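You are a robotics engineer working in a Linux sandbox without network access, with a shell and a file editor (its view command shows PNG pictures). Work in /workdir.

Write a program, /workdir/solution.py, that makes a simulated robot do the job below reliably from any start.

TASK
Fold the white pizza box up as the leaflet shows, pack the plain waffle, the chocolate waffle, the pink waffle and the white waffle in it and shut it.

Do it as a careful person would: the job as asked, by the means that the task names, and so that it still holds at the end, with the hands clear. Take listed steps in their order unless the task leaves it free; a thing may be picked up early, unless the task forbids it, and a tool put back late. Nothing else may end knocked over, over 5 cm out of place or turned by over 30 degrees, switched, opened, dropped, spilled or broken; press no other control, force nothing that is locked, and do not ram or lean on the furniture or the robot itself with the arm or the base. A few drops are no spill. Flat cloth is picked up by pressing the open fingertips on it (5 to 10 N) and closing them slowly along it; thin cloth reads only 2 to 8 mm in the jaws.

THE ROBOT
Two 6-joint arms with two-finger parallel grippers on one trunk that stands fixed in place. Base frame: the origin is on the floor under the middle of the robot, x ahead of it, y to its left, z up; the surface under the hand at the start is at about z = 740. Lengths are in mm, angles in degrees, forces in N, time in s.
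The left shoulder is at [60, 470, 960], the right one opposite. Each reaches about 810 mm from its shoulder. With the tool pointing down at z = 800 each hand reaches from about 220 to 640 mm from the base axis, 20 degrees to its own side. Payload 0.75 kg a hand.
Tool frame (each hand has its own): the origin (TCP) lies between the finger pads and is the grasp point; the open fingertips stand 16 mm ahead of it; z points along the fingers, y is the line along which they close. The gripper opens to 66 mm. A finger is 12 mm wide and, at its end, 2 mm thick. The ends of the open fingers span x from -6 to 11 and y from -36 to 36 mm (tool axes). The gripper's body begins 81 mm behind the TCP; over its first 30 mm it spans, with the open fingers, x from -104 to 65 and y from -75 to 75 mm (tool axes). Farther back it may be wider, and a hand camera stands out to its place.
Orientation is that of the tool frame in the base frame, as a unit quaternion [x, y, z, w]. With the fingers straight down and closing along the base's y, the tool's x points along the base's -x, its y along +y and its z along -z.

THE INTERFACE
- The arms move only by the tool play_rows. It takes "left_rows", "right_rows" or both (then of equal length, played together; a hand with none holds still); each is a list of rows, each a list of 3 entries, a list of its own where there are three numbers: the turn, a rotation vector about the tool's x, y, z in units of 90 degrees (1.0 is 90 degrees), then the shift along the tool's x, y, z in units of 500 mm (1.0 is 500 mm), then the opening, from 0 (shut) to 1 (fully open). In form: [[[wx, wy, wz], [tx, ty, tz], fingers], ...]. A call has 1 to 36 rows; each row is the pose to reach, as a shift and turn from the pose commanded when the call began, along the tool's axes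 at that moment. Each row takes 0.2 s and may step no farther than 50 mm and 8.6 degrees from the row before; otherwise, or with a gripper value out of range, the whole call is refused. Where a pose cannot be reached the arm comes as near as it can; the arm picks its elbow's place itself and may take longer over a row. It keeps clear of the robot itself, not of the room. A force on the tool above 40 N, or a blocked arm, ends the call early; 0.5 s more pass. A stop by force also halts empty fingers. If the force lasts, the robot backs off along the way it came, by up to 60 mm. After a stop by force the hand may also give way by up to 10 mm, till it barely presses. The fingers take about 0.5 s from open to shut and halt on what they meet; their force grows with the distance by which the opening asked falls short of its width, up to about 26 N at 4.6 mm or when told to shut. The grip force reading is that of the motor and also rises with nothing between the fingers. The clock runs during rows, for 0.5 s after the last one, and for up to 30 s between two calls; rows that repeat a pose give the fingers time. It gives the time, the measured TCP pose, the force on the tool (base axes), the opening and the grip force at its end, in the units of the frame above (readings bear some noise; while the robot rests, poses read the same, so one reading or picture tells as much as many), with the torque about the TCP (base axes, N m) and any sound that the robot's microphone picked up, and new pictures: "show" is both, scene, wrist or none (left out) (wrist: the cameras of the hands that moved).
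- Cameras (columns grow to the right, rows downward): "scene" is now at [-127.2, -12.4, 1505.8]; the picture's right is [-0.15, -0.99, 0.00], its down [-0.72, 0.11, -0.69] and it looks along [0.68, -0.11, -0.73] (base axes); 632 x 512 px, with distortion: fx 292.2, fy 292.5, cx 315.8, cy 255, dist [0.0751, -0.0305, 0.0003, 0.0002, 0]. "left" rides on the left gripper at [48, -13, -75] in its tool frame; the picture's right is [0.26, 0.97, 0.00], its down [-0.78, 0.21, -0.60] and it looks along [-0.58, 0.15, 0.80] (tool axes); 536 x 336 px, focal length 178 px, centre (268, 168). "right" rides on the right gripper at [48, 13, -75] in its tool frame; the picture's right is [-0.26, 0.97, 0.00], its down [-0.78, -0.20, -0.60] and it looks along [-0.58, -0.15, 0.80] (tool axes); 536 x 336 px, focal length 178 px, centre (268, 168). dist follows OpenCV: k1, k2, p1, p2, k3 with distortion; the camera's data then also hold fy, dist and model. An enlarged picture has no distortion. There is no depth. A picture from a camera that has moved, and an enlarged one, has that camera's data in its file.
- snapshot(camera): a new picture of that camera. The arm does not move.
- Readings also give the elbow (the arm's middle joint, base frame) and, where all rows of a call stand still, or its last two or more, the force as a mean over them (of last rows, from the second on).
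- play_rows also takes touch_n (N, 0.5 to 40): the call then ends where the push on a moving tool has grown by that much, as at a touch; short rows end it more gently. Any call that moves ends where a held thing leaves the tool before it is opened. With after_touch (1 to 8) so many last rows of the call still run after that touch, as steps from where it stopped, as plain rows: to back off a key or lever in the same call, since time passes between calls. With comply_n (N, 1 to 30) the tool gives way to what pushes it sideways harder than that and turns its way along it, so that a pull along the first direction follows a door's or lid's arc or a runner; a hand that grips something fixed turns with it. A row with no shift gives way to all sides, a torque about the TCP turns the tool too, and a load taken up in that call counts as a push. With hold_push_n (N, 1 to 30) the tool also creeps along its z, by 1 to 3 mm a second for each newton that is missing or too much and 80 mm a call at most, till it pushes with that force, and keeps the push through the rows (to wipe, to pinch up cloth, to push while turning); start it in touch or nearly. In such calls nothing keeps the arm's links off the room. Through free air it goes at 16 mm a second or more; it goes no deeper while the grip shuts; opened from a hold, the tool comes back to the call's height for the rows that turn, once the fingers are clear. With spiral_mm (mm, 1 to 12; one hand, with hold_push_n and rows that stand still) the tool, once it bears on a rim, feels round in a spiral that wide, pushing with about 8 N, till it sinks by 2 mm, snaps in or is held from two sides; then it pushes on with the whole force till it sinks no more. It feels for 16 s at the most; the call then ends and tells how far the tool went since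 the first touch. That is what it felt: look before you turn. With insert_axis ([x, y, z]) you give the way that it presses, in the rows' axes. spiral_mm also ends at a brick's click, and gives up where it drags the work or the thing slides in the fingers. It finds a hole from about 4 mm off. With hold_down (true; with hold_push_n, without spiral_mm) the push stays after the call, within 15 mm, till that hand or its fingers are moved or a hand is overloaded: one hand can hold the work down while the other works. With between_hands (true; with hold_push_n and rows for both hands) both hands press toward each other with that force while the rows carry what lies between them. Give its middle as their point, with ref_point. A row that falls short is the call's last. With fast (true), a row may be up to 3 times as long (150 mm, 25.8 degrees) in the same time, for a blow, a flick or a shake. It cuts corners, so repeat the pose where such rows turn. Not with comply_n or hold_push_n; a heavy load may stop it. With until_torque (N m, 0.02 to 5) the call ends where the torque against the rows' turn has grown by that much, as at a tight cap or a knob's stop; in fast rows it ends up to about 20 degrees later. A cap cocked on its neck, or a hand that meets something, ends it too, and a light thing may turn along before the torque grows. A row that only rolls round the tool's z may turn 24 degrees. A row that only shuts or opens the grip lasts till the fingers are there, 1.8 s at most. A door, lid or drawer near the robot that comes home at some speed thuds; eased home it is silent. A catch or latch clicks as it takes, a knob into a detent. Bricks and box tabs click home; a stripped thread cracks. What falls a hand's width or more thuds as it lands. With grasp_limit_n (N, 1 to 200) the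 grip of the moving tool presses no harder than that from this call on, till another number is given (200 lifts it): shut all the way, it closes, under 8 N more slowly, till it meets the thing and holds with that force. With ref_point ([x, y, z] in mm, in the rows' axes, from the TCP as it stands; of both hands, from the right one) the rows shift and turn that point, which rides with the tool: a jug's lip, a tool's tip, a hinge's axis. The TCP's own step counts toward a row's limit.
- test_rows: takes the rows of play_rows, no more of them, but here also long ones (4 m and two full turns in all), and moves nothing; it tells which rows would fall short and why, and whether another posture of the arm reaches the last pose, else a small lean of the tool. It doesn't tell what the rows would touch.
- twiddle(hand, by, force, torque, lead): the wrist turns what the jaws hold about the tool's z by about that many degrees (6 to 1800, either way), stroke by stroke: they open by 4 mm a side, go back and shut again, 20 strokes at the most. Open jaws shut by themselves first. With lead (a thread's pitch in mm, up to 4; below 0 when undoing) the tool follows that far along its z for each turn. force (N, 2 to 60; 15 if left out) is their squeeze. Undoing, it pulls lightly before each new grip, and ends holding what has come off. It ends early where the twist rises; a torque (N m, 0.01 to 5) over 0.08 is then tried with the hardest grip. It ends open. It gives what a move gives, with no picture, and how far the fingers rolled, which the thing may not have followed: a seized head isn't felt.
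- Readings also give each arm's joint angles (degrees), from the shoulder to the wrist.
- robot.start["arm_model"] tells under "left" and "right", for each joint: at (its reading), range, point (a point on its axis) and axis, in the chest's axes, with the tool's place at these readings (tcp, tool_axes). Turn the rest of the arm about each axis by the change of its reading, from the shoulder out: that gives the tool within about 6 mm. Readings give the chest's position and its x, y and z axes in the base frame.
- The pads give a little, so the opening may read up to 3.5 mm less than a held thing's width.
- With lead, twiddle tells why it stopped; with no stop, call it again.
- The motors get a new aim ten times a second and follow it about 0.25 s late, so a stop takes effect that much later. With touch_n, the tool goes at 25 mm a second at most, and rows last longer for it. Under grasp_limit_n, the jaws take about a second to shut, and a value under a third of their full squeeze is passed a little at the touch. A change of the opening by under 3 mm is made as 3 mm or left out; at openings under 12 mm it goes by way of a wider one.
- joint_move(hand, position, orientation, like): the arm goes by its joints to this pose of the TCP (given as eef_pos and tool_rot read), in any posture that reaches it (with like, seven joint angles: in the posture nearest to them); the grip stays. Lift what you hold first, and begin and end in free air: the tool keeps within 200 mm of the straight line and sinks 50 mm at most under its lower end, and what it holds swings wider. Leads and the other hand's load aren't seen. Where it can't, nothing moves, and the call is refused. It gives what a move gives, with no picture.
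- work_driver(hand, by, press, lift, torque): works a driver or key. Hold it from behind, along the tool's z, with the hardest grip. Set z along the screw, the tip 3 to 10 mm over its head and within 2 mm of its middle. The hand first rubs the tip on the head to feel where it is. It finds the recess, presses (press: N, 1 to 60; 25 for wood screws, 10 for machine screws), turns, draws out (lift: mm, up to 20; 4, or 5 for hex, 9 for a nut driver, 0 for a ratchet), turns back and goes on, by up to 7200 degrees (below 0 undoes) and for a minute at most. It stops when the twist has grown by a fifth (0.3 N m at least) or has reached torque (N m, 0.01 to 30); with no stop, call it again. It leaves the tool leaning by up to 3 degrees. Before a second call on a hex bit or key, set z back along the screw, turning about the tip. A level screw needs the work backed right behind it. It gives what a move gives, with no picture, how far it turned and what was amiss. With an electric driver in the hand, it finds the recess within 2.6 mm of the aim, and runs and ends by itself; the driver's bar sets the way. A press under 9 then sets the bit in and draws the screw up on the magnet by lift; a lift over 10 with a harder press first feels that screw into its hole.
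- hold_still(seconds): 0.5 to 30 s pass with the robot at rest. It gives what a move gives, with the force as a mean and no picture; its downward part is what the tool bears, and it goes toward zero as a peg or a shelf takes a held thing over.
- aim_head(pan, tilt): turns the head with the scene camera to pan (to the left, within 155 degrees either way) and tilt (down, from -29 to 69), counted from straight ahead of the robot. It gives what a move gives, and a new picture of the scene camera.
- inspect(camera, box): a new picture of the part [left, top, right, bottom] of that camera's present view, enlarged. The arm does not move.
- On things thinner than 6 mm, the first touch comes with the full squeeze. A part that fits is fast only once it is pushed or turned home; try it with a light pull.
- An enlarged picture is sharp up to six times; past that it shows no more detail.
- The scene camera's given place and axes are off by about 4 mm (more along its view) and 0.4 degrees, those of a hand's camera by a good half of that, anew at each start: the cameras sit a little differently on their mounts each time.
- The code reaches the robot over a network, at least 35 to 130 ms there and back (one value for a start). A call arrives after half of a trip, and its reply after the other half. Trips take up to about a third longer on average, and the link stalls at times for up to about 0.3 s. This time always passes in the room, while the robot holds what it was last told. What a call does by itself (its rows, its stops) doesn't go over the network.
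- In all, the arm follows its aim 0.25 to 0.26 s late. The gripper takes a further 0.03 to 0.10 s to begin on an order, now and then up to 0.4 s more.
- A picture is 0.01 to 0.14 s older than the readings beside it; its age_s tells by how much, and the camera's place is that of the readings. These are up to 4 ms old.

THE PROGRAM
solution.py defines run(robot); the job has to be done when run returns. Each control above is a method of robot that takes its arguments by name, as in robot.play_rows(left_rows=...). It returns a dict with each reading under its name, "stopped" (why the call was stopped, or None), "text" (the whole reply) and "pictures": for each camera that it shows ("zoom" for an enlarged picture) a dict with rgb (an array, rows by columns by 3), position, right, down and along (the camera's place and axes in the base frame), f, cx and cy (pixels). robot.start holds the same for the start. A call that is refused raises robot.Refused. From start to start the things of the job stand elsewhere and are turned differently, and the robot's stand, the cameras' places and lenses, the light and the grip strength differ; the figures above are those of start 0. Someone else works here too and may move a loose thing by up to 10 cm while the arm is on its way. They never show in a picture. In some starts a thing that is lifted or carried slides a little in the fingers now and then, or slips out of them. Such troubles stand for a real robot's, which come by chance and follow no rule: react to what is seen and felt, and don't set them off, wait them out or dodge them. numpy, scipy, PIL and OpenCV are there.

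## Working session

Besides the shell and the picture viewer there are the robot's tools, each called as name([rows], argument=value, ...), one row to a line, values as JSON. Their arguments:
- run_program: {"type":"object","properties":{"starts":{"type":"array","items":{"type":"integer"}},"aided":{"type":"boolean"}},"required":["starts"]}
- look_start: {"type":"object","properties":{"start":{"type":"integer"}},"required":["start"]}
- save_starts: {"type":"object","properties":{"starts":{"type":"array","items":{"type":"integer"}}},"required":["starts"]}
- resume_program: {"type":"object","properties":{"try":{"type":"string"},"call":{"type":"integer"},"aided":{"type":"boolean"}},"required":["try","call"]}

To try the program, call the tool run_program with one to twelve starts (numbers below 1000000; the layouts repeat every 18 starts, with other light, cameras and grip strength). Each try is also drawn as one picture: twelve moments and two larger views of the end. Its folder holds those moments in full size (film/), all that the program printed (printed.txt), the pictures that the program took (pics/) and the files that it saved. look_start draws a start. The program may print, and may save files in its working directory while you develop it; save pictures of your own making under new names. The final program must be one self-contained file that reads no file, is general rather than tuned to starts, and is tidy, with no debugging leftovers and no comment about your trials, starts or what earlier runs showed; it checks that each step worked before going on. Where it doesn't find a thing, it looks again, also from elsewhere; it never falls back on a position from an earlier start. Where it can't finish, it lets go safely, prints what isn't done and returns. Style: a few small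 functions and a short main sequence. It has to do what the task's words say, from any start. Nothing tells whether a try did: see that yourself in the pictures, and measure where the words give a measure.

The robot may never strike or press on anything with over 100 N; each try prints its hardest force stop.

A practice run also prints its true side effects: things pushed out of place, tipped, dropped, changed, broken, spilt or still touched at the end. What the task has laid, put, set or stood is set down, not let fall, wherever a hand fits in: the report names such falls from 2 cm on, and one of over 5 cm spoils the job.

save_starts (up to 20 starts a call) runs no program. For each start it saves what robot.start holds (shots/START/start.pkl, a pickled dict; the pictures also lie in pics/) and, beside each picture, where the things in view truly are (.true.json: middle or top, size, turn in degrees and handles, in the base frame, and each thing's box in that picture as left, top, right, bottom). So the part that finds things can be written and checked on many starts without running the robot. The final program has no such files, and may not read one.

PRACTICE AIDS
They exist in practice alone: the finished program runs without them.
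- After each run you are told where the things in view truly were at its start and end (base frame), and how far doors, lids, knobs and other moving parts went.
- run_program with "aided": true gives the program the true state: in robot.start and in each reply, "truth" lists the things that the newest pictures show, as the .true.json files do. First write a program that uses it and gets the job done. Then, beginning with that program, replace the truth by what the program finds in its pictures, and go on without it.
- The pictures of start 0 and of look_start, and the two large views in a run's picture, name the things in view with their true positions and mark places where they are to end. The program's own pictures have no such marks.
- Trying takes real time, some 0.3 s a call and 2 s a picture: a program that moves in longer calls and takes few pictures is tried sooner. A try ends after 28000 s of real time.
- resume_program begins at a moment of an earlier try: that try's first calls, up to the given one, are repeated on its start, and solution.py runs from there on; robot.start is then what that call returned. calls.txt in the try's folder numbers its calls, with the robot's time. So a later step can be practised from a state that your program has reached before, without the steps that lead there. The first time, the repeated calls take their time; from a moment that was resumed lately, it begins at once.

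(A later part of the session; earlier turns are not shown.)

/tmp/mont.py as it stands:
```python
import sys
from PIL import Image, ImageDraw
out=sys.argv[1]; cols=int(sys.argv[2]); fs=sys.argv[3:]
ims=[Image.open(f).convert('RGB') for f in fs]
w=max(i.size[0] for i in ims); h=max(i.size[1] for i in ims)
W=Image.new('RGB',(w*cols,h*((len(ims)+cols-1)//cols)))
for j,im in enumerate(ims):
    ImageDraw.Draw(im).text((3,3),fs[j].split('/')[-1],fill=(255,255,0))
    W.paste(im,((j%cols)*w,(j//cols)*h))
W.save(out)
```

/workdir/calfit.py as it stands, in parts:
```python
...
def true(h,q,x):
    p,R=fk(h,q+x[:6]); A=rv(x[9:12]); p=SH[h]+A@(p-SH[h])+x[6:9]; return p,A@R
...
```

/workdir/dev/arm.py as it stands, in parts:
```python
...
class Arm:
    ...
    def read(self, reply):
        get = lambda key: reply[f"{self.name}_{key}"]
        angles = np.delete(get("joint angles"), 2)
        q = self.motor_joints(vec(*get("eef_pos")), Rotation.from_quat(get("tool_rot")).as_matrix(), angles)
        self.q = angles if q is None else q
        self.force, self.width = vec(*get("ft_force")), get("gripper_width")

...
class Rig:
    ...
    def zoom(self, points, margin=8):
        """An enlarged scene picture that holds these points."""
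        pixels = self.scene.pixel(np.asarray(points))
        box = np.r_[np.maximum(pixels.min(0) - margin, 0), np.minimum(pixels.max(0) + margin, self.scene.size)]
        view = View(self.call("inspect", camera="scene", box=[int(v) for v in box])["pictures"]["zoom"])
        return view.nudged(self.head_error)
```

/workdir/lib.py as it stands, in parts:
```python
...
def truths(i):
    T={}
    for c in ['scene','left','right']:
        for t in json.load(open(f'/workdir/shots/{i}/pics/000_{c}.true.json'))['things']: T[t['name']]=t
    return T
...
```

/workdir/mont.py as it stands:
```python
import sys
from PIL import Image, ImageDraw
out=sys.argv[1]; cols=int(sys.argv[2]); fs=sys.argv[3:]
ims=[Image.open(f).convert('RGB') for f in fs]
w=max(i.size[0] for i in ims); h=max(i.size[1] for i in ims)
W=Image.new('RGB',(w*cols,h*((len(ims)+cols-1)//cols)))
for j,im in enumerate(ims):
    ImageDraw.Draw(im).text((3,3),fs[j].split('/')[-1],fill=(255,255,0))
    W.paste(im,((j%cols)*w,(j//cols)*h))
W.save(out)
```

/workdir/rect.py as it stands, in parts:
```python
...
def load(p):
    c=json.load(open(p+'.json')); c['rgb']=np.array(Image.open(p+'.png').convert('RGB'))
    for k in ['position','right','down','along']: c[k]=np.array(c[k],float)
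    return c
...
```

```bash
cd /workdir; cat dev/e10.py dev/e11.py dev/e4.py lib.py; ls runs; ls runs/021_start16 runs/021_start16/film; cat shots/16/pics/*scene*.true.json | head -c 6000
```

```text
def straddle(hinge, outward, lean, finger, theta, inset, width, lift=0):
    R = turn(np.cross(outward, UP), theta) @ turn(outward, lean) @ attitude(-UP, finger * outward)
    return hinge - inset * outward + (CARD + lift + droop(R)) * UP - R @ fingertip(-finger, width), R


def strain(arm, poses):
    cost = 0
    for pose in poses:
        q = arm.joints(*pose)
        if q is None:
            return np.inf
        cost = max(cost, max(0, 20 - q[4]) * 3 + max(0, 60 - q[2]) + max(0, abs(q[5]) - 120) + max(0, abs(q[3]) - 90))
    return cost


def press(rig, arm, force):
    rig.move(arm, (None, None, None, -0.4 * force * UP), pace=2)
    felt = arm.force[2] - 4
    rig.move(arm, (None, None, None, -np.clip(0.4 * force + 0.8 * (force - felt), 0.3 * force, 1.3 * force) * UP), pace=2)


def raise_wall(rig, arm, pose, at, out, length):
    outward = turn(UP, pose[2]) @ vec(*out, 0); hinge = placed(pose, (*at, 0))
    lean, finger = min(((l, f) for l in range(-30, 31, 5) for f in (-1, 1)),
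                       key=lambda c: abs(c[0]) + strain(arm, [straddle(hinge, outward, *c, t, 5, 60) for t in (-2, 15, 30, 45)]))
    hand = lambda *a: straddle(hinge, outward, lean, finger, *a)
    note = lambda tag: print('  ', tag, 'w', arm.width, 'grip', rig.reply[arm.name + '_finger_force'], 'F', arm.force, 'err', arm.pose()[0] - arm.aim[0])
    def release(theta, inset):
        w = arm.width
        rig.move(arm, (*hand(theta, inset, w + 5, 1), w + 5, FREE), (), pace=45)
        rig.move(arm, (*hand(theta, inset + 3, w + 12, 6), min(66, w + 12)), (*hand(0, inset + 3, 66, 8), 66), pace=12)
        rig.glance(arm); return truth(rig)
    t0 = -2.8
    rig.jump(arm, *hand(t0, 5, 62, 70))
    for attempt in range(3):
        rig.move(arm, (*hand(t0, 5, 62, 8), 62, FREE), pace=12); rig.move(arm, hand(t0, 5, 62, 1), hand(t0, 5, 62), pace=3)
        press(rig, arm, 20); note('press')
        rig.move(arm, (None, None, length - 8), *[()] * 4, grasp_limit_n=200); w = arm.width; note('grip')
        inset = 5 + (w - 62) / 2
        rig.move(arm, *[(*hand(a, inset, w), length - 8) for a in np.arange(t0 + 4.9, 47, 4.9)], pace=45); note('S1')
        held = arm.width > length - 6.5
        rig.glance(arm); truth(rig); release(46, inset)
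        if held: break
    else: return
    rig.move(arm, hand(0, 12, 66, 1), hand(0, 12, 66), pace=3); press(rig, arm, 18); note('press')
    rig.move(arm, (None, None, 45), *[()] * 3, grasp_limit_n=14); note('grip'); inset = 12 + (arm.width - 66) / 2
    for top in (15, 30, 45):
        w = arm.width
        rig.move(arm, (*hand(top, inset, w - 3), w - 12), pace=10); note(f'S2 {top}'); rig.glance(arm); truth(rig)
    release(45, inset)
    rig.move(arm, (*hand(0, 5, 50, 1), 50), hand(0, 5, 50), pace=5); press(rig, arm, 16); note('press')
    rig.move(arm, *[(*hand(0, 5, w + 3), w) for w in range(46, 1, -4)], (), pace=45, grasp_limit_n=20); note('S3'); rig.glance(arm); truth(rig)
    w = arm.width
    rig.move(arm, hand(24, 3, w), pace=10); note('over'); rig.glance(arm); truth(rig)
    rig.move(arm, (*hand(24, 3, w + 3, 1), w + 3, FREE), (), (*hand(5, 8, 30, 6), 30), hand(5, 8, 30, 75), pace=10); rig.glance(arm); truth(rig)


def run(robot):
    rig, pose = resume(robot, '009_start16/state.pkl')
    try:
        raise_wall(rig, rig.left, pose, (106.5, -10), (1, 0), 50.5)
        park(rig, rig.left); peek(rig, pose)
    finally:
        dump(rig); save_state(rig, pose)


def press(rig, arm, force):
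    rig.move(arm, (None, None, None, -0.4 * force * UP), pace=2)
    felt = arm.force[2] - 4
    rig.move(arm, (None, None, None, -np.clip(0.4 * force + 0.8 * (force - felt), 0.3 * force, 1.3 * force) * UP), pace=2)


def run(robot):
    rig, pose = resume(robot, '020_start16/state.pkl')
    L, Rt = rig.left, rig.right
    pose = pose + (9, 2, -0.5)
    B = turn(UP, pose[2]); W = lambda *p: placed(pose, p)
    try:
        R = leaning(bearing(W(0, 50, 0) - Rt.shoulder) + 30, 30, 180)
        if Rt.joints(W(0, 50, 20), R) is None: R = leaning(bearing(W(0, 50, 0) - Rt.shoulder) + 30, 30, 90)
        p = W(-10, 45, CARD + droop(R)) - R @ fingertip()
        rig.jump(Rt, p + 80 * UP, R); rig.move(Rt, (p + 8 * UP, R, 0), pace=12); rig.move(Rt, (p,), pace=2); press(rig, Rt, 20); show(Rt, 'hold', pose)
        R = attitude(B @ vec(0, 0.35, -1), B @ X)
        if R[1, 0] > 0: R = R @ turn(UP, 180)
        sgn = np.sign(R[:, 1] @ B[:, 0])
        tip = lambda x, z: (W(106.5 + x, -50, z) - R @ fingertip(), R, 0)
        arc = lambda a, r=36: tip(r * np.cos(np.radians(a)) + 2, max(7, 1.5 + r * np.sin(np.radians(a))))
        rig.jump(L, *tip(45, 90)[:2]); rig.move(L, tip(45, 90), tip(45, 30), pace=12)
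        for top, wait in ((105, 0), (105, 25), (135, 0), (135, 0), (170, 0), (170, 25)):
            rig.move(L, *[arc(a) for a in range(60, top + 1, 5)], pace=6); show(L, f'at {top}', pose); rig.glance(L); truth(rig)
            if wait: rig.call('hold_still', seconds=wait); print(L.force)
            rig.move(L, *[arc(a) for a in range(top, 44, -15)], pace=12); rig.glance(L); truth(rig, 'released')
        rig.call('hold_still', seconds=30); rig.glance(L); truth(rig, 'later')
        peek(rig, pose)
    finally:
        dump(rig); save_state(rig, pose)


def run(robot):
    rig = Rig(robot)
    try:
        for arm in rig.arms:
            park(rig, arm)
        pose = survey(rig); truth(rig)
        for arm in rig.arms:
            print(calibrate(rig, arm, pose), arm.error)
        save_state(rig, pose)
        for arm in rig.arms:
            for xy, lean, roll in (((230, 250), 0, 0), ((420, 190), 15, 0), ((330, 100), 15, 90)) if arm is rig.left else (((300, -190), 0, 0), ((400, -60), 15, 0), ((330, 0), 15, 90)):
                p = vec(*xy, TABLE)
                d = turn(UP, -pose[2]) @ (p - placed(pose, (0, 0, 0)))
                on = cv2.pointPolygonTest(OUTLINE.astype(np.float32), (float(d[0]), float(d[1])), True)
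                R = leaning(bearing(p - arm.shoulder), lean, roll)
                low = min((R @ vec(x, y, TIP))[2] for x in (-6, 6) for y in (-2, 2))
                p[2] += CARD * (on > 0) - low
                rig.jump(arm, p + 60 * UP, R)
                rig.move(arm, (p + 8 * UP, R, 0), pace=10); show(arm, f'on {on:.0f}')
                out = []
                for h in np.arange(5, -5.1, -1):
                    rig.move(arm, (p + h * UP,))
                    out.append((h, arm.pose()[0][2] - p[2], arm.force[2]))
                print(np.array(out).T[1:])
                rig.glance(arm)
                rig.move(arm, (p + 60 * UP,))
            park(rig, arm)
    finally:
        dump(rig)
import pickle,json,sys,time,glob,os
from PIL import Image
for f in os.environ.get('MODS','geo cam blank arm calib').split(): exec(open(f'/workdir/dev/{f}.py').read())
np.set_printoptions(precision=2,suppress=True,linewidth=200)
def sheet(ims,cols,out='/tmp/a.png'):
    h=max(i.shape[0] for i in ims); w=max(i.shape[1] for i in ims); W=np.zeros((h*-(-len(ims)//cols),w*cols,3),np.uint8)
    for j,i in enumerate(ims): W[j//cols*h:j//cols*h+i.shape[0],j%cols*w:j%cols*w+i.shape[1]]=i
    Image.fromarray(W).save(out)
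def pic(p):
    c=json.load(open(p+'.json')); c['rgb']=np.array(Image.open(p+'.png').convert('RGB')); return c
def truths(i):
    T={}
    for c in ['scene','left','right']:
        for t in json.load(open(f'/workdir/shots/{i}/pics/000_{c}.true.json'))['things']: T[t['name']]=t
    return T
def log(run): return pickle.load(open(glob.glob(f'/workdir/runs/{run}*/log.pkl')[0],'rb'))
def arms(i=16):
    s=pickle.load(open(f'/workdir/shots/{i}/start.pkl','rb')); return {h:Arm(h,s) for h in ('left','right')}
002_start0
003_start0
004_start0
005_start16
006_start16
007_start16
007_start3
007_start4
008_start16
008_start4
009_start16
010_start16
011_start16
012_start16
013_start16
014_start16
015_start16
016_start16
017_start16
018_start16
019_start16
020_start16
021_start16
runs/021_start16:
calls.txt
film
film.png
log.pkl
pics
printed.txt
solution.py
state.pkl

runs/021_start16/film:
00_55s.png
01_61s.png
02_75s.png
03_80s.png
04_95s.png
05_101s.png
06_114s.png
07_121s.png
08_158s.png
09_171s.png
10_238s.png
11_239s.png
{"time_s": 0.0, "things": [{"name": "white pizza box", "centre": [408.0, 100.0, 741.0], "size": [213.0, 158.0, 3.0], "yaw": 178.0, "tilt": 0, "foot_top_z": [740.0, 743.0], "box": [237, 192, 294, 253]}, {"name": "plain waffle", "centre": [346.0, -306.0, 760.0], "size": [76.0, 52.0, 21.0], "yaw": -92.0, "tilt": 0, "foot_top_z": [750.0, 771.0], "box": [394, 217, 425, 236]}, {"name": "white pizza box inside", "top": [408.0, 98.0, 743.0], "size": [186.0, 121.0], "yaw": 178.0}, {"name": "chocolate waffle", "centre": [430.0, -314.0, 760.0], "size": [76.0, 52.0, 21.0], "yaw": -99.0, "tilt": 0, "foot_top_z": [750.0, 771.0], "box": [392, 193, 421, 213]}, {"name": "pink waffle", "centre": [513.0, -322.0, 760.0], "size": [76.0, 52.0, 21.0], "yaw": -93.0, "tilt": 0, "foot_top_z":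 [750.0, 771.0], "box": [389, 173, 417, 190]}, {"name": "white waffle", "centre": [597.0, -330.0, 760.0], "size": [76.0, 52.0, 21.0], "yaw": -97.0, "tilt": 0, "foot_top_z": [750.0, 771.0], "box": [387, 153, 413, 170]}, {"name": "power valve", "centre": [350.0, -453.0, 792.0], "size": [32.0, 32.0, 94.0], "yaw": -90.0, "tilt": 0, "foot_top_z": [745.0, 839.0], "box": [454, 201, 478, 227]}, {"name": "power valve", "centre": [415.0, -453.0, 792.0], "size": [32.0, 32.0, 94.0], "yaw": -90.0, "tilt": 0, "foot_top_z": [745.0, 839.0], "box": [448, 183, 470, 209]}, {"name": "power valve", "centre": [480.0, -453.0, 792.0], "size": [32.0, 32.0, 94.0], "yaw": -90.0, "tilt": 0, "foot_top_z": [745.0, 839.0], "box": [442, 166, 463, 192]}, {"name": "waffle board", "centre": [472.0, -318.0, 745.0], "size": [100.0, 340.0, 10.0], "yaw": -95.0, "tilt": 0, "foot_top_z": [740.0, 750.0], "box": [382, 155, 428, 243]}, {"name": "rectifier valve", "centre": [415.0, -518.0, 792.0], "size": [37.0, 37.0, 94.0], "yaw": -90.0, "tilt": 0, "foot_top_z": [745.0, 839.0], "box": [471, 182, 494, 208]}, {"name": "small valve", "centre": [260.0, -445.0, 778.0], "size": [20.0, 20.0, 57.0], "yaw": -90.0, "tilt": 0, "foot_top_z": [749.0, 806.0], "box": [463, 239, 478, 253]}, {"name": "white pizza box back wall", "centre": [404.0, -4.0, 741.0], "moves": "turns", "axis": [-1.0, 0.04, 0.0], "pivot": [405.0, 21.0, 741.0], "now": -0.0, "shut_open": [90.0, 0.0], "box": [294, 192, 312, 251]}, {"name": "white pizza box right back ear", "centre": [273.0, 2.0, 741.0], "handles": [[276.0, -20.0, 741.0]], "moves": "turns", "axis": [-1.0, 0.04, 0.0], "pivot": [273.0, 30.0, 741.0], "now": 0.0, "shut_open": [90.0, 0.0], "box": [293, 251, 313, 267]}, {"name": "white pizza box right side", "centre": [277.0, 105.0, 741.0], "moves":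 "turns", "axis": [0.04, 1.0, 0.0], "pivot": [302.0, 104.0, 741.0], "now": 0.0, "shut_open": [90.0, 0.0], "box": [236, 251, 293, 269]}, {"name": "small valve", "centre": [350.0, -518.0, 778.0], "size": [20.0, 20.0, 57.0], "yaw": -90.0, "tilt": 0, "foot_top_z": [749.0, 806.0], "box": [480, 210, 494, 224]}]}
```

View /workdir/runs/021_start16/film.png

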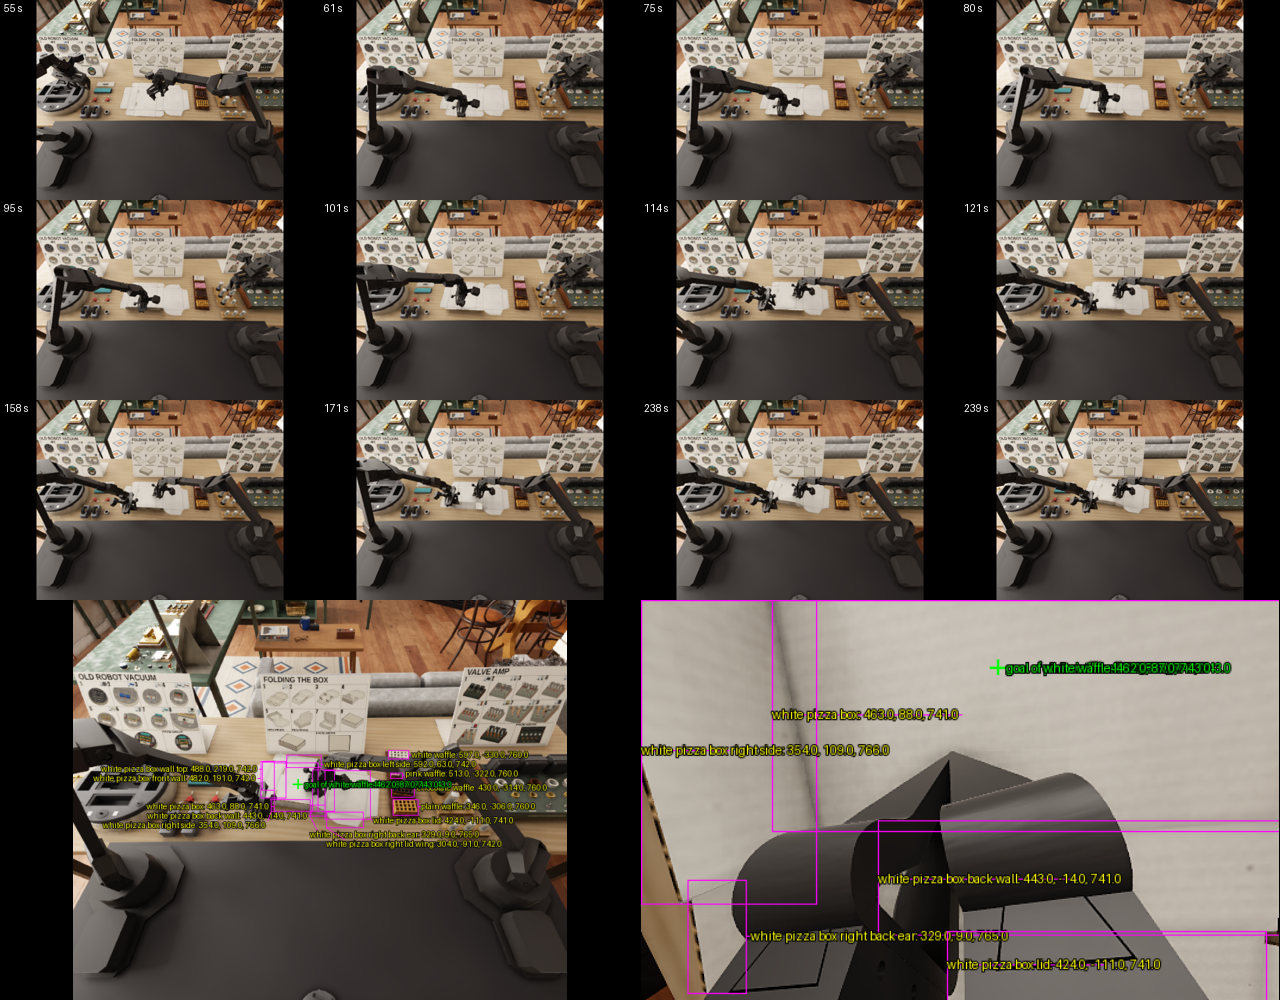

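```bash
cd /workdir; cat runs/021_start16/printed.txt | cut -c1-260; ls runs/002_start0/pics runs/003_start0/pics runs/004_start0/pics; python3 - <<'E'
import json,glob
seen={}
for f in sorted(glob.glob('shots/*/pics/*.true.json')):
    for t in json.load(open(f))['things']:
        if 'pizza' in t['name'] and t['name'] not in seen: seen[t['name']]=t
for k,t in seen.items(): print(k,{a:b for a,b in t.items() if a in('shut_open','handles','size','moves')})
E
```

```text
   hold #5 right err [-0.4  0.5 -0.4] rot [0.3 0.4 0.2] F [-4.4 -5.1 20.8] w 0.0 q [ 49.  57.  61.  29.  41. 129.]
   at 105 #8 left err [2.7 1.8 0.9] rot [ 0.1 -0.1 -0.2] F [ 5.8 -3.2  4.4] w 0.0 q [ 42.  24. 117.  28.  35. 103.]
   TRUTH  t None bw=0 RFe=0 Rs=105 RBe=0 fw=0 LBe=0 Ls=0 top=-0 lid=-0 iw=-0 Lw=0 [([418.0, 101.0, 741.0], 177.0, 0)]
   TRUTH released t None bw=0 RFe=0 Rs=57 LBe=0 Ls=0 RBe=0 lid=-0 fw=0 top=-0 iw=-0 Lw=0 [([418.0, 101.0, 741.0], 177.0, 0)]
   at 105 #12 left err [ 5.8  1.7 -0.8] rot [-0.3 -0.3 -0.5] F [ 6.  -3.   1.6] w 0.0 q [ 42.  24. 117.  28.  35. 104.]
   TRUTH  t None bw=0 RFe=0 Rs=103 RBe=0 fw=0 LBe=0 Ls=0 top=-0 lid=-0 iw=-0 Lw=0 [([418.0, 101.0, 741.0], 177.0, 0)]
[-3.   0.6  2.3]
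   TRUTH released t None bw=0 RFe=0 Rs=60 LBe=0 Ls=0 RBe=0 lid=-0 fw=0 top=-0 iw=-0 Lw=0 [([418.0, 101.0, 741.0], 177.0, 0)]
   at 135 #17 left err [3.7 1.8 0.4] rot [-0.3 -0.2 -0.6] F [ 5.9 -3.2  5.7] w 0.0 q [ 41.  27. 114.  28.  36. 102.]
   TRUTH  t None bw=0 RFe=0 Rs=132 fw=0 RBe=0 top=-0 LBe=0 Ls=0 iw=-0 lid=-0 Lw=0 [([418.0, 101.0, 741.0], 177.0, 0)]
   TRUTH released t None bw=0 RFe=0 Rs=70 LBe=0 RBe=0 Ls=0 lid=-0 fw=0 top=-0 iw=-0 Lw=0 [([418.0, 101.0, 741.0], 177.0, 0)]
   at 135 #21 left err [ 4.3  0.4 -0.2] rot [-0.2 -0.6 -0.4] F [ 5.6 -3.2  6.1] w 0.0 q [ 40.  27. 114.  29.  36. 102.]
   TRUTH  t None RFe=0 bw=0 Rs=132 fw=0 RBe=0 top=-0 LBe=0 Ls=0 iw=-0 lid=-0 Lw=0 [([418.0, 101.0, 741.0], 177.0, 0)]
   TRUTH released t None bw=0 RFe=0 Rs=72 LBe=0 RBe=0 Ls=0 lid=-0 fw=0 top=-0 iw=-0 Lw=0 [([418.0, 101.0, 741.0], 177.0, 0)]
   STOP 25 stopped in row 24 (left hand): the force on the tool passed its limit at 40 N (the readings are from after the stop); the commanded pose is now the measured one
   at 170 #25 left err [0. 0. 0.] rot [0. 0. 0.] F [ 2.4 -2.5  6.8] w 0.0 q [ 40.  28. 112.  29.  36. 100.]
   TRUTH  t None RFe=-28 bw=0 Rs=146 fw=0 RBe=-28 top=-0 LBe=0 Ls=0 iw=-0 lid=-0 Lw=0 [([419.0, 100.0, 741.0], 177.0, 0)]
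   TRUTH released t None bw=-0 RFe=-11 Rs=81 RBe=-11 LBe=0 Ls=0 lid=0 fw=0 top=-0 Rw=0 iw=-0 [([438.0, 95.0, 742.0], 173.0, 0)]
   at 170 #29 left err [-3.1  3.   6. ] rot [ 0.6  1.1 -0. ] F [ 3.5 -2.6  3. ] w 0.0 q [ 39.  30. 112.  30.  33.  99.]
   TRUTH  t None Rs=94 RFe=-11 bw=-0 RBe=-11 fw=0 top=-0 lid=0 LBe=0 Ls=0 iw=-0 Rw=0 [([461.0, 89.0, 742.0], 169.0, 0)]
[-1.   0.   2.4]
   TRUTH released t None bw=-0 Rs=81 RFe=-10 RBe=-11 lid=0 fw=0 Ls=0 LBe=0 Rw=0 top=-0 [([463.0, 88.0, 742.0], 169.0, 0)]
   TRUTH later t None bw=-0 Rs=81 RFe=-10 RBe=-11 lid=0 fw=0 Ls=0 LBe=0 Rw=0 top=-0 [([463.0, 88.0, 741.0], 169.0, 0)]
   TRUTH  t None bw=-0 Rs=81 RFe=-10 RBe=-11 lid=0 fw=0 Ls=0 LBe=0 Rw=0 top=-0 [([463.0, 88.0, 741.0], 169.0, 0)]
STATE state.pkl at call 113
runs/002_start0/pics:
000_left.json
000_left.png
000_right.json
000_right.png
000_scene.json
000_scene.png
001_scene.json
001_scene.png
002_zoom.json
002_zoom.png
003_zoom.json
003_zoom.png
004_zoom.json
004_zoom.png
005_zoom.json
005_zoom.png
006_zoom.json
006_zoom.png
007_zoom.json
007_zoom.png
008_zoom.json
008_zoom.png
009_zoom.json
009_zoom.png
010_zoom.json
010_zoom.png
011_zoom.json
011_zoom.png
012_zoom.json
012_zoom.png

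runs/003_start0/pics:
000_left.json
000_left.png
000_right.json
000_right.png
000_scene.json
000_scene.png
002_zoom.json
002_zoom.png
003_zoom.json
003_zoom.png
005_zoom.json
005_zoom.png
006_zoom.json
006_zoom.png
009_zoom.json
009_zoom.png
010_zoom.json
010_zoom.png
012_zoom.json
012_zoom.png
013_zoom.json
013_zoom.png
014_left.json
014_left.png
014_scene.json
014_scene.png
015_zoom.json
015_zoom.png

runs/004_start0/pics:
000_left.json
000_left.png
000_right.json
000_right.png
000_scene.json
000_scene.png
002_left.json
002_left.png
003_zoom.json
003_zoom.png
004_left.json
004_left.png
006_zoom.json
006_zoom.png
007_left.json
007_left.png
008_zoom.json
008_zoom.png
009_left.json
009_left.png
011_zoom.json
011_zoom.png
012_left.json
012_left.png
013_zoom.json
013_zoom.png
014_left.json
014_left.png
015_zoom.json
015_zoom.png
016_left.json
016_left.png
018_zoom.json
018_zoom.png
019_left.json
019_left.png
020_zoom.json
020_zoom.png
023_right.json
023_right.png
024_zoom.json
024_zoom.png
025_right.json
025_right.png
027_zoom.json
027_zoom.png
028_right.json
028_right.png
029_zoom.json
029_zoom.png
030_right.json
030_right.png
032_zoom.json
032_zoom.png
033_right.json
033_right.png
034_zoom.json
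034_zoom.png
035_right.json
035_right.png
036_zoom.json
036_zoom.png
037_right.json
037_right.png
039_zoom.json
039_zoom.png
040_right.json
040_right.png
041_zoom.json
041_zoom.png
white pizza box {'size': [213.0, 158.0, 3.0]}
white pizza box inside {'size': [186.0, 121.0]}
white pizza box right back ear {'handles': [[308.0, 35.0, 741.0]], 'moves': 'turns', 'shut_open': [90.0, 0.0]}
white pizza box right side {'moves': 'turns', 'shut_open': [90.0, 0.0]}
white pizza box left side {'moves': 'turns', 'shut_open': [90.0, 0.0]}
white pizza box left back ear {'handles': [[236.0, 111.0, 741.0]], 'moves': 'turns', 'shut_open': [90.0, 0.0]}
white pizza box left front ear {'handles': [[330.0, -124.0, 741.0]], 'moves': 'turns', 'shut_open': [90.0, 0.0]}
white pizza box back wall {'moves': 'turns', 'shut_open': [90.0, 0.0]}
white pizza box front wall {'moves': 'turns', 'shut_open': [90.0, 0.0]}
white pizza box lid {'moves': 'turns', 'shut_open': [90.0, 0.0]}
white pizza box right lid wing {'handles': [[230.0, -27.0, 741.0]], 'moves': 'turns', 'shut_open': [90.0, 0.0]}
white pizza box left lid wing {'handles': [[451.0, -90.0, 741.0]], 'moves': 'turns', 'shut_open': [90.0, 0.0]}
white pizza box lid flap {'handles': [[291.0, -129.0, 741.0]], 'moves': 'turns', 'shut_open': [90.0, 0.0]}
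white pizza box wall top {'moves': 'turns', 'shut_open': [90.0, 0.0]}
white pizza box right front ear {'handles': [[336.0, 263.0, 741.0]], 'moves': 'turns', 'shut_open': [90.0, 0.0]}
```

```bash
cd /workdir; python3 - <<'E'
from PIL import Image
import glob
for f in sorted(glob.glob('runs/002_start0/pics/*zoom.png')): print(f, Image.open(f).size)
E
python3 mont.py /tmp/a.png 3 runs/002_start0/pics/00[3-9]_zoom.png runs/002_start0/pics/01[0-2]_zoom.png
```

```text
runs/002_start0/pics/002_zoom.png (632, 511)
runs/002_start0/pics/003_zoom.png (632, 511)
runs/002_start0/pics/004_zoom.png (632, 511)
runs/002_start0/pics/005_zoom.png (632, 511)
runs/002_start0/pics/006_zoom.png (632, 511)
runs/002_start0/pics/007_zoom.png (632, 511)
runs/002_start0/pics/008_zoom.png (632, 511)
runs/002_start0/pics/009_zoom.png (632, 511)
runs/002_start0/pics/010_zoom.png (632, 511)
runs/002_start0/pics/011_zoom.png (632, 511)
runs/002_start0/pics/012_zoom.png (632, 511)
```

View /tmp/a.png

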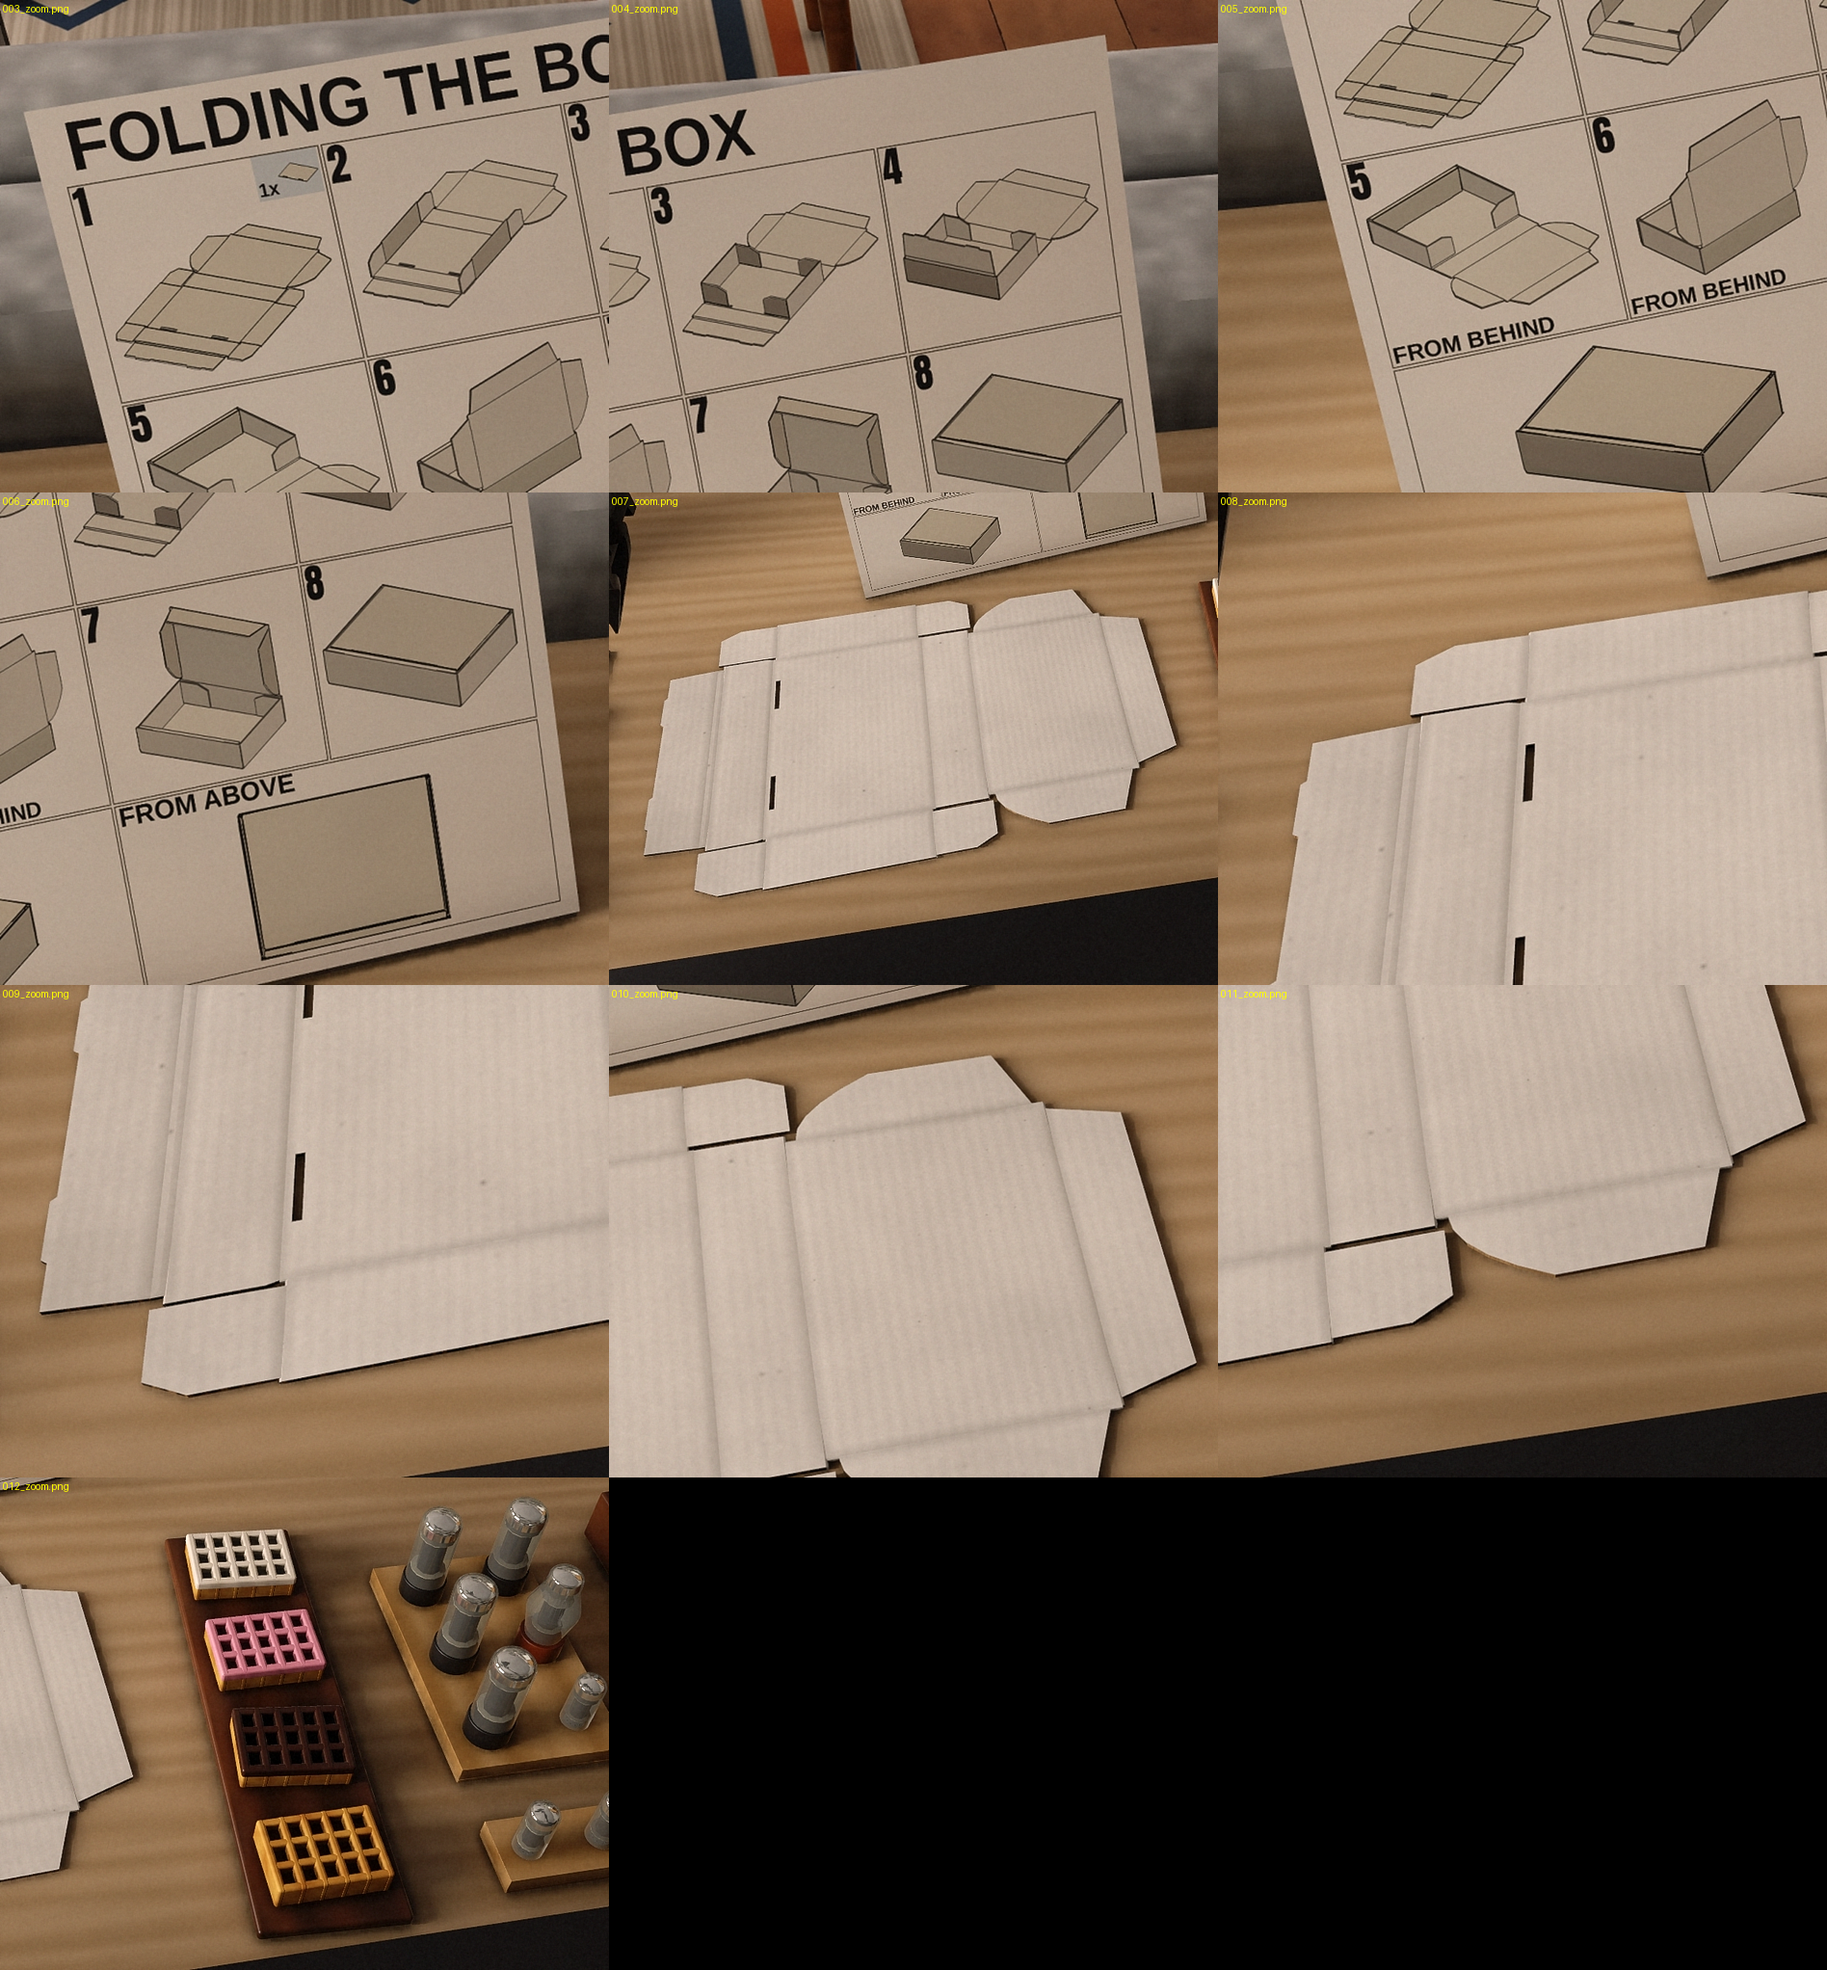

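```bash
cd /workdir
cut -c1-200 runs/020_start16/printed.txt; python3 - <<'E'
exec(open('/workdir/lib.py').read())
for i in range(18):
    T=truths(i); b=T.get('white pizza box'); 
    print(i,b and (b['centre'][:2],b['yaw']),[(n[:2],int(T[n]['centre'][0]),int(T[n]['centre'][1]),int(T[n]['yaw'])) for n in T if n.endswith('waffle')], [(T[n]['centre'][:2],T[n]['yaw']) for n in T if 'board' in n or 'leaflet' in n or 'FOLD' in n])
E
```

```text
   press w 62.9 grip 0.3 F [ 2.3 -3.3 19.8] err [-0.7  1.1 -0.1]
   grip w 47.3 grip 16.4 F [ 2.  -3.5 20.9] err [0.6 1.9 0.3]
   S1 w 46.2 grip 13.2 F [-2.7  0.6 18. ] err [ 1.8 -0.1 -0. ]
   TRUTH  t None Rs=48 RFe=0 RBe=0 fw=0 bw=0 top=-0 iw=-0 Rw=0 lid=-0 [([408.0, 101.0, 741.0], 178.0, 0)]
   TRUTH  t None Rs=20 RFe=0 RBe=0 fw=0 bw=0 top=-0 iw=-0 Rw=0 lid=-0 [([408.0, 102.0, 742.0], 178.0, 0)]
   press w 64.3 grip 0.1 F [ 0.8 -1.5 20.2] err [0.6 0.6 0. ]
   grip w 56.4 grip 13.3 F [ 1.7  0.1 18.4] err [2.1 1.3 0.1]
   S2 15 w 46.2 grip 6.5 F [-1.5  0.6 16.3] err [-1.5  0.5 -1.1]
   TRUTH  t None Rs=36 RFe=0 RBe=0 fw=0 bw=0 top=-0 iw=-0 Rw=0 lid=-0 [([409.0, 102.0, 741.0], 178.0, 0)]
   S2 30 w 44.2 grip 12.5 F [-8.1  7.3 20. ] err [-6.3 -0.2  0. ]
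   TRUTH  t None Rs=50 RFe=0 RBe=0 fw=0 bw=0 top=-0 iw=-0 Rw=0 lid=-0 [([410.0, 102.0, 741.0], 178.0, 0)]
   S2 45 w 43.5 grip 12.3 F [-8.7  5.  20.3] err [-5.7 -0.7  1.1]
   TRUTH  t None Rs=66 RFe=0 RBe=0 fw=0 bw=0 top=-0 iw=-0 Rw=0 lid=-0 [([410.0, 102.0, 741.0], 178.0, 0)]
   TRUTH  t None Rs=31 RFe=0 RBe=0 fw=0 bw=0 top=-0 iw=-0 Rw=0 [([411.0, 101.0, 742.0], 178.0, 0)]
   press w 49.0 grip 1.0 F [ 3.2 -4.5 18.5] err [ 0.6  1.1 -0.1]
   S3 w 7.1 grip 8.2 F [-2.   1.2 15.6] err [-2.3 -1.  -0.1]
   TRUTH  t None Rs=83 RFe=0 RBe=0 fw=0 bw=0 top=-0 iw=-0 Rw=0 lid=-0 Ls=0 [([411.0, 101.0, 741.0], 178.0, 0)]
   over w 4.1 grip 13.2 F [-0.6 -1.1 15.5] err [ 2.3 -1.7 -0.6]
   TRUTH  t None Rs=105 RFe=0 RBe=0 fw=0 bw=0 top=-0 iw=-0 Rw=0 lid=-0 Ls=0 [([411.0, 101.0, 741.0], 178.0, 0)]
   TRUTH  t None Rs=54 RFe=0 RBe=0 fw=0 bw=-0 top=-0 iw=-0 Rw=0 [([417.0, 102.0, 742.0], 177.0, 0)]
   TRUTH  t None  [([417.0, 102.0, 742.0], 177.0, 0)]
STATE state.pkl at call 77
0 ([429.0, 166.0], -177.0) [('pl', 272, -261, -90), ('ch', 356, -265, -97), ('pi', 440, -269, -91), ('wh', 524, -273, -95)] [([398.0, -267.0], -93.0)]
1 ([396.0, 40.0], 22.0) [('pl', 419, -281, -82), ('ch', 503, -274, -89), ('pi', 587, -267, -83), ('wh', 671, -260, -87)] []
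2 ([434.0, 112.0], 168.0) [('pl', 590, -260, 96), ('ch', 506, -265, 89), ('pi', 423, -270, 95), ('wh', 339, -275, 91)] []
3 ([423.0, 181.0], 170.0) [('pl', 600, -275, 89), ('ch', 516, -270, 82), ('pi', 432, -264, 88), ('wh', 348, -259, 84)] [([474.0, -267.0], 86.0)]
4 ([395.0, 137.0], 174.0) [('pl', 327, -293, -86), ('ch', 411, -292, -93), ('pi', 495, -290, -87), ('wh', 579, -289, -91)] [([453.0, -291.0], -89.0)]
5 ([429.0, 78.0], 167.0) [('pl', 567, -317, 101), ('ch', 484, -329, 94), ('pi', 401, -340, 100), ('wh', 318, -352, 96)] []
6 ([438.0, 133.0], 164.0) [('pl', 657, -323, 82), ('ch', 574, -307, 75), ('pi', 492, -290, 81), ('wh', 410, -274, 77)] []
7 ([455.0, 11.0], -16.0) [('pl', 314, -262, -106), ('ch', 394, -289, -113), ('pi', 473, -316, -107), ('wh', 553, -344, -111)] [([433.0, -303.0], -109.0)]
8 ([436.0, 107.0], 166.0) [('pl', 321, -315, -84), ('ch', 405, -310, -91), ('pi', 489, -306, -85), ('wh', 573, -301, -89)] [([447.0, -308.0], -87.0)]
9 ([465.0, 90.0], -179.0) [('pl', 400, -301, -83), ('ch', 484, -296, -90), ('pi', 568, -290, -84), ('wh', 651, -284, -88)] []
10 ([384.0, 179.0], 175.0) [('pl', 435, -284, -82), ('ch', 518, -277, -89), ('pi', 602, -269, -83), ('wh', 686, -262, -87)] []
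11 ([401.0, 162.0], 159.0) [('pl', 327, -236, -87), ('ch', 411, -236, -94), ('pi', 495, -237, -88), ('wh', 579, -238, -92)] []
12 ([431.0, 150.0], 150.0) [('pl', 631, -280, 90), ('ch', 547, -275, 83), ('pi', 463, -270, 89), ('wh', 379, -265, 85)] [([505.0, -273.0], 87.0)]
13 ([462.0, 124.0], 141.0) [('pl', 616, -270, 96), ('ch', 532, -275, 89), ('pi', 448, -279, 95), ('wh', 364, -284, 91)] [([490.0, -277.0], 93.0)]
14 ([383.0, 198.0], -173.0) [('pl', 764, -263, 96), ('ch', 680, -268, 89), ('pi', 596, -272, 95), ('wh', 512, -277, 91)] []
15 ([444.0, 21.0], -24.0) [('pl', 582, -276, 94), ('ch', 498, -277, 87), ('pi', 414, -278, 93), ('wh', 330, -280, 89)] []
16 ([408.0, 100.0], 178.0) [('pl', 346, -306, -92), ('ch', 430, -314, -99), ('pi', 513, -322, -93), ('wh', 597, -330, -97)] [([472.0, -318.0], -95.0)]
17 ([476.0, 105.0], -179.0) [('pl', 333, -330, -85), ('ch', 417, -327, -92), ('pi', 501, -324, -86), ('wh', 585, -320, -90)] [([459.0, -325.0], -88.0)]
```

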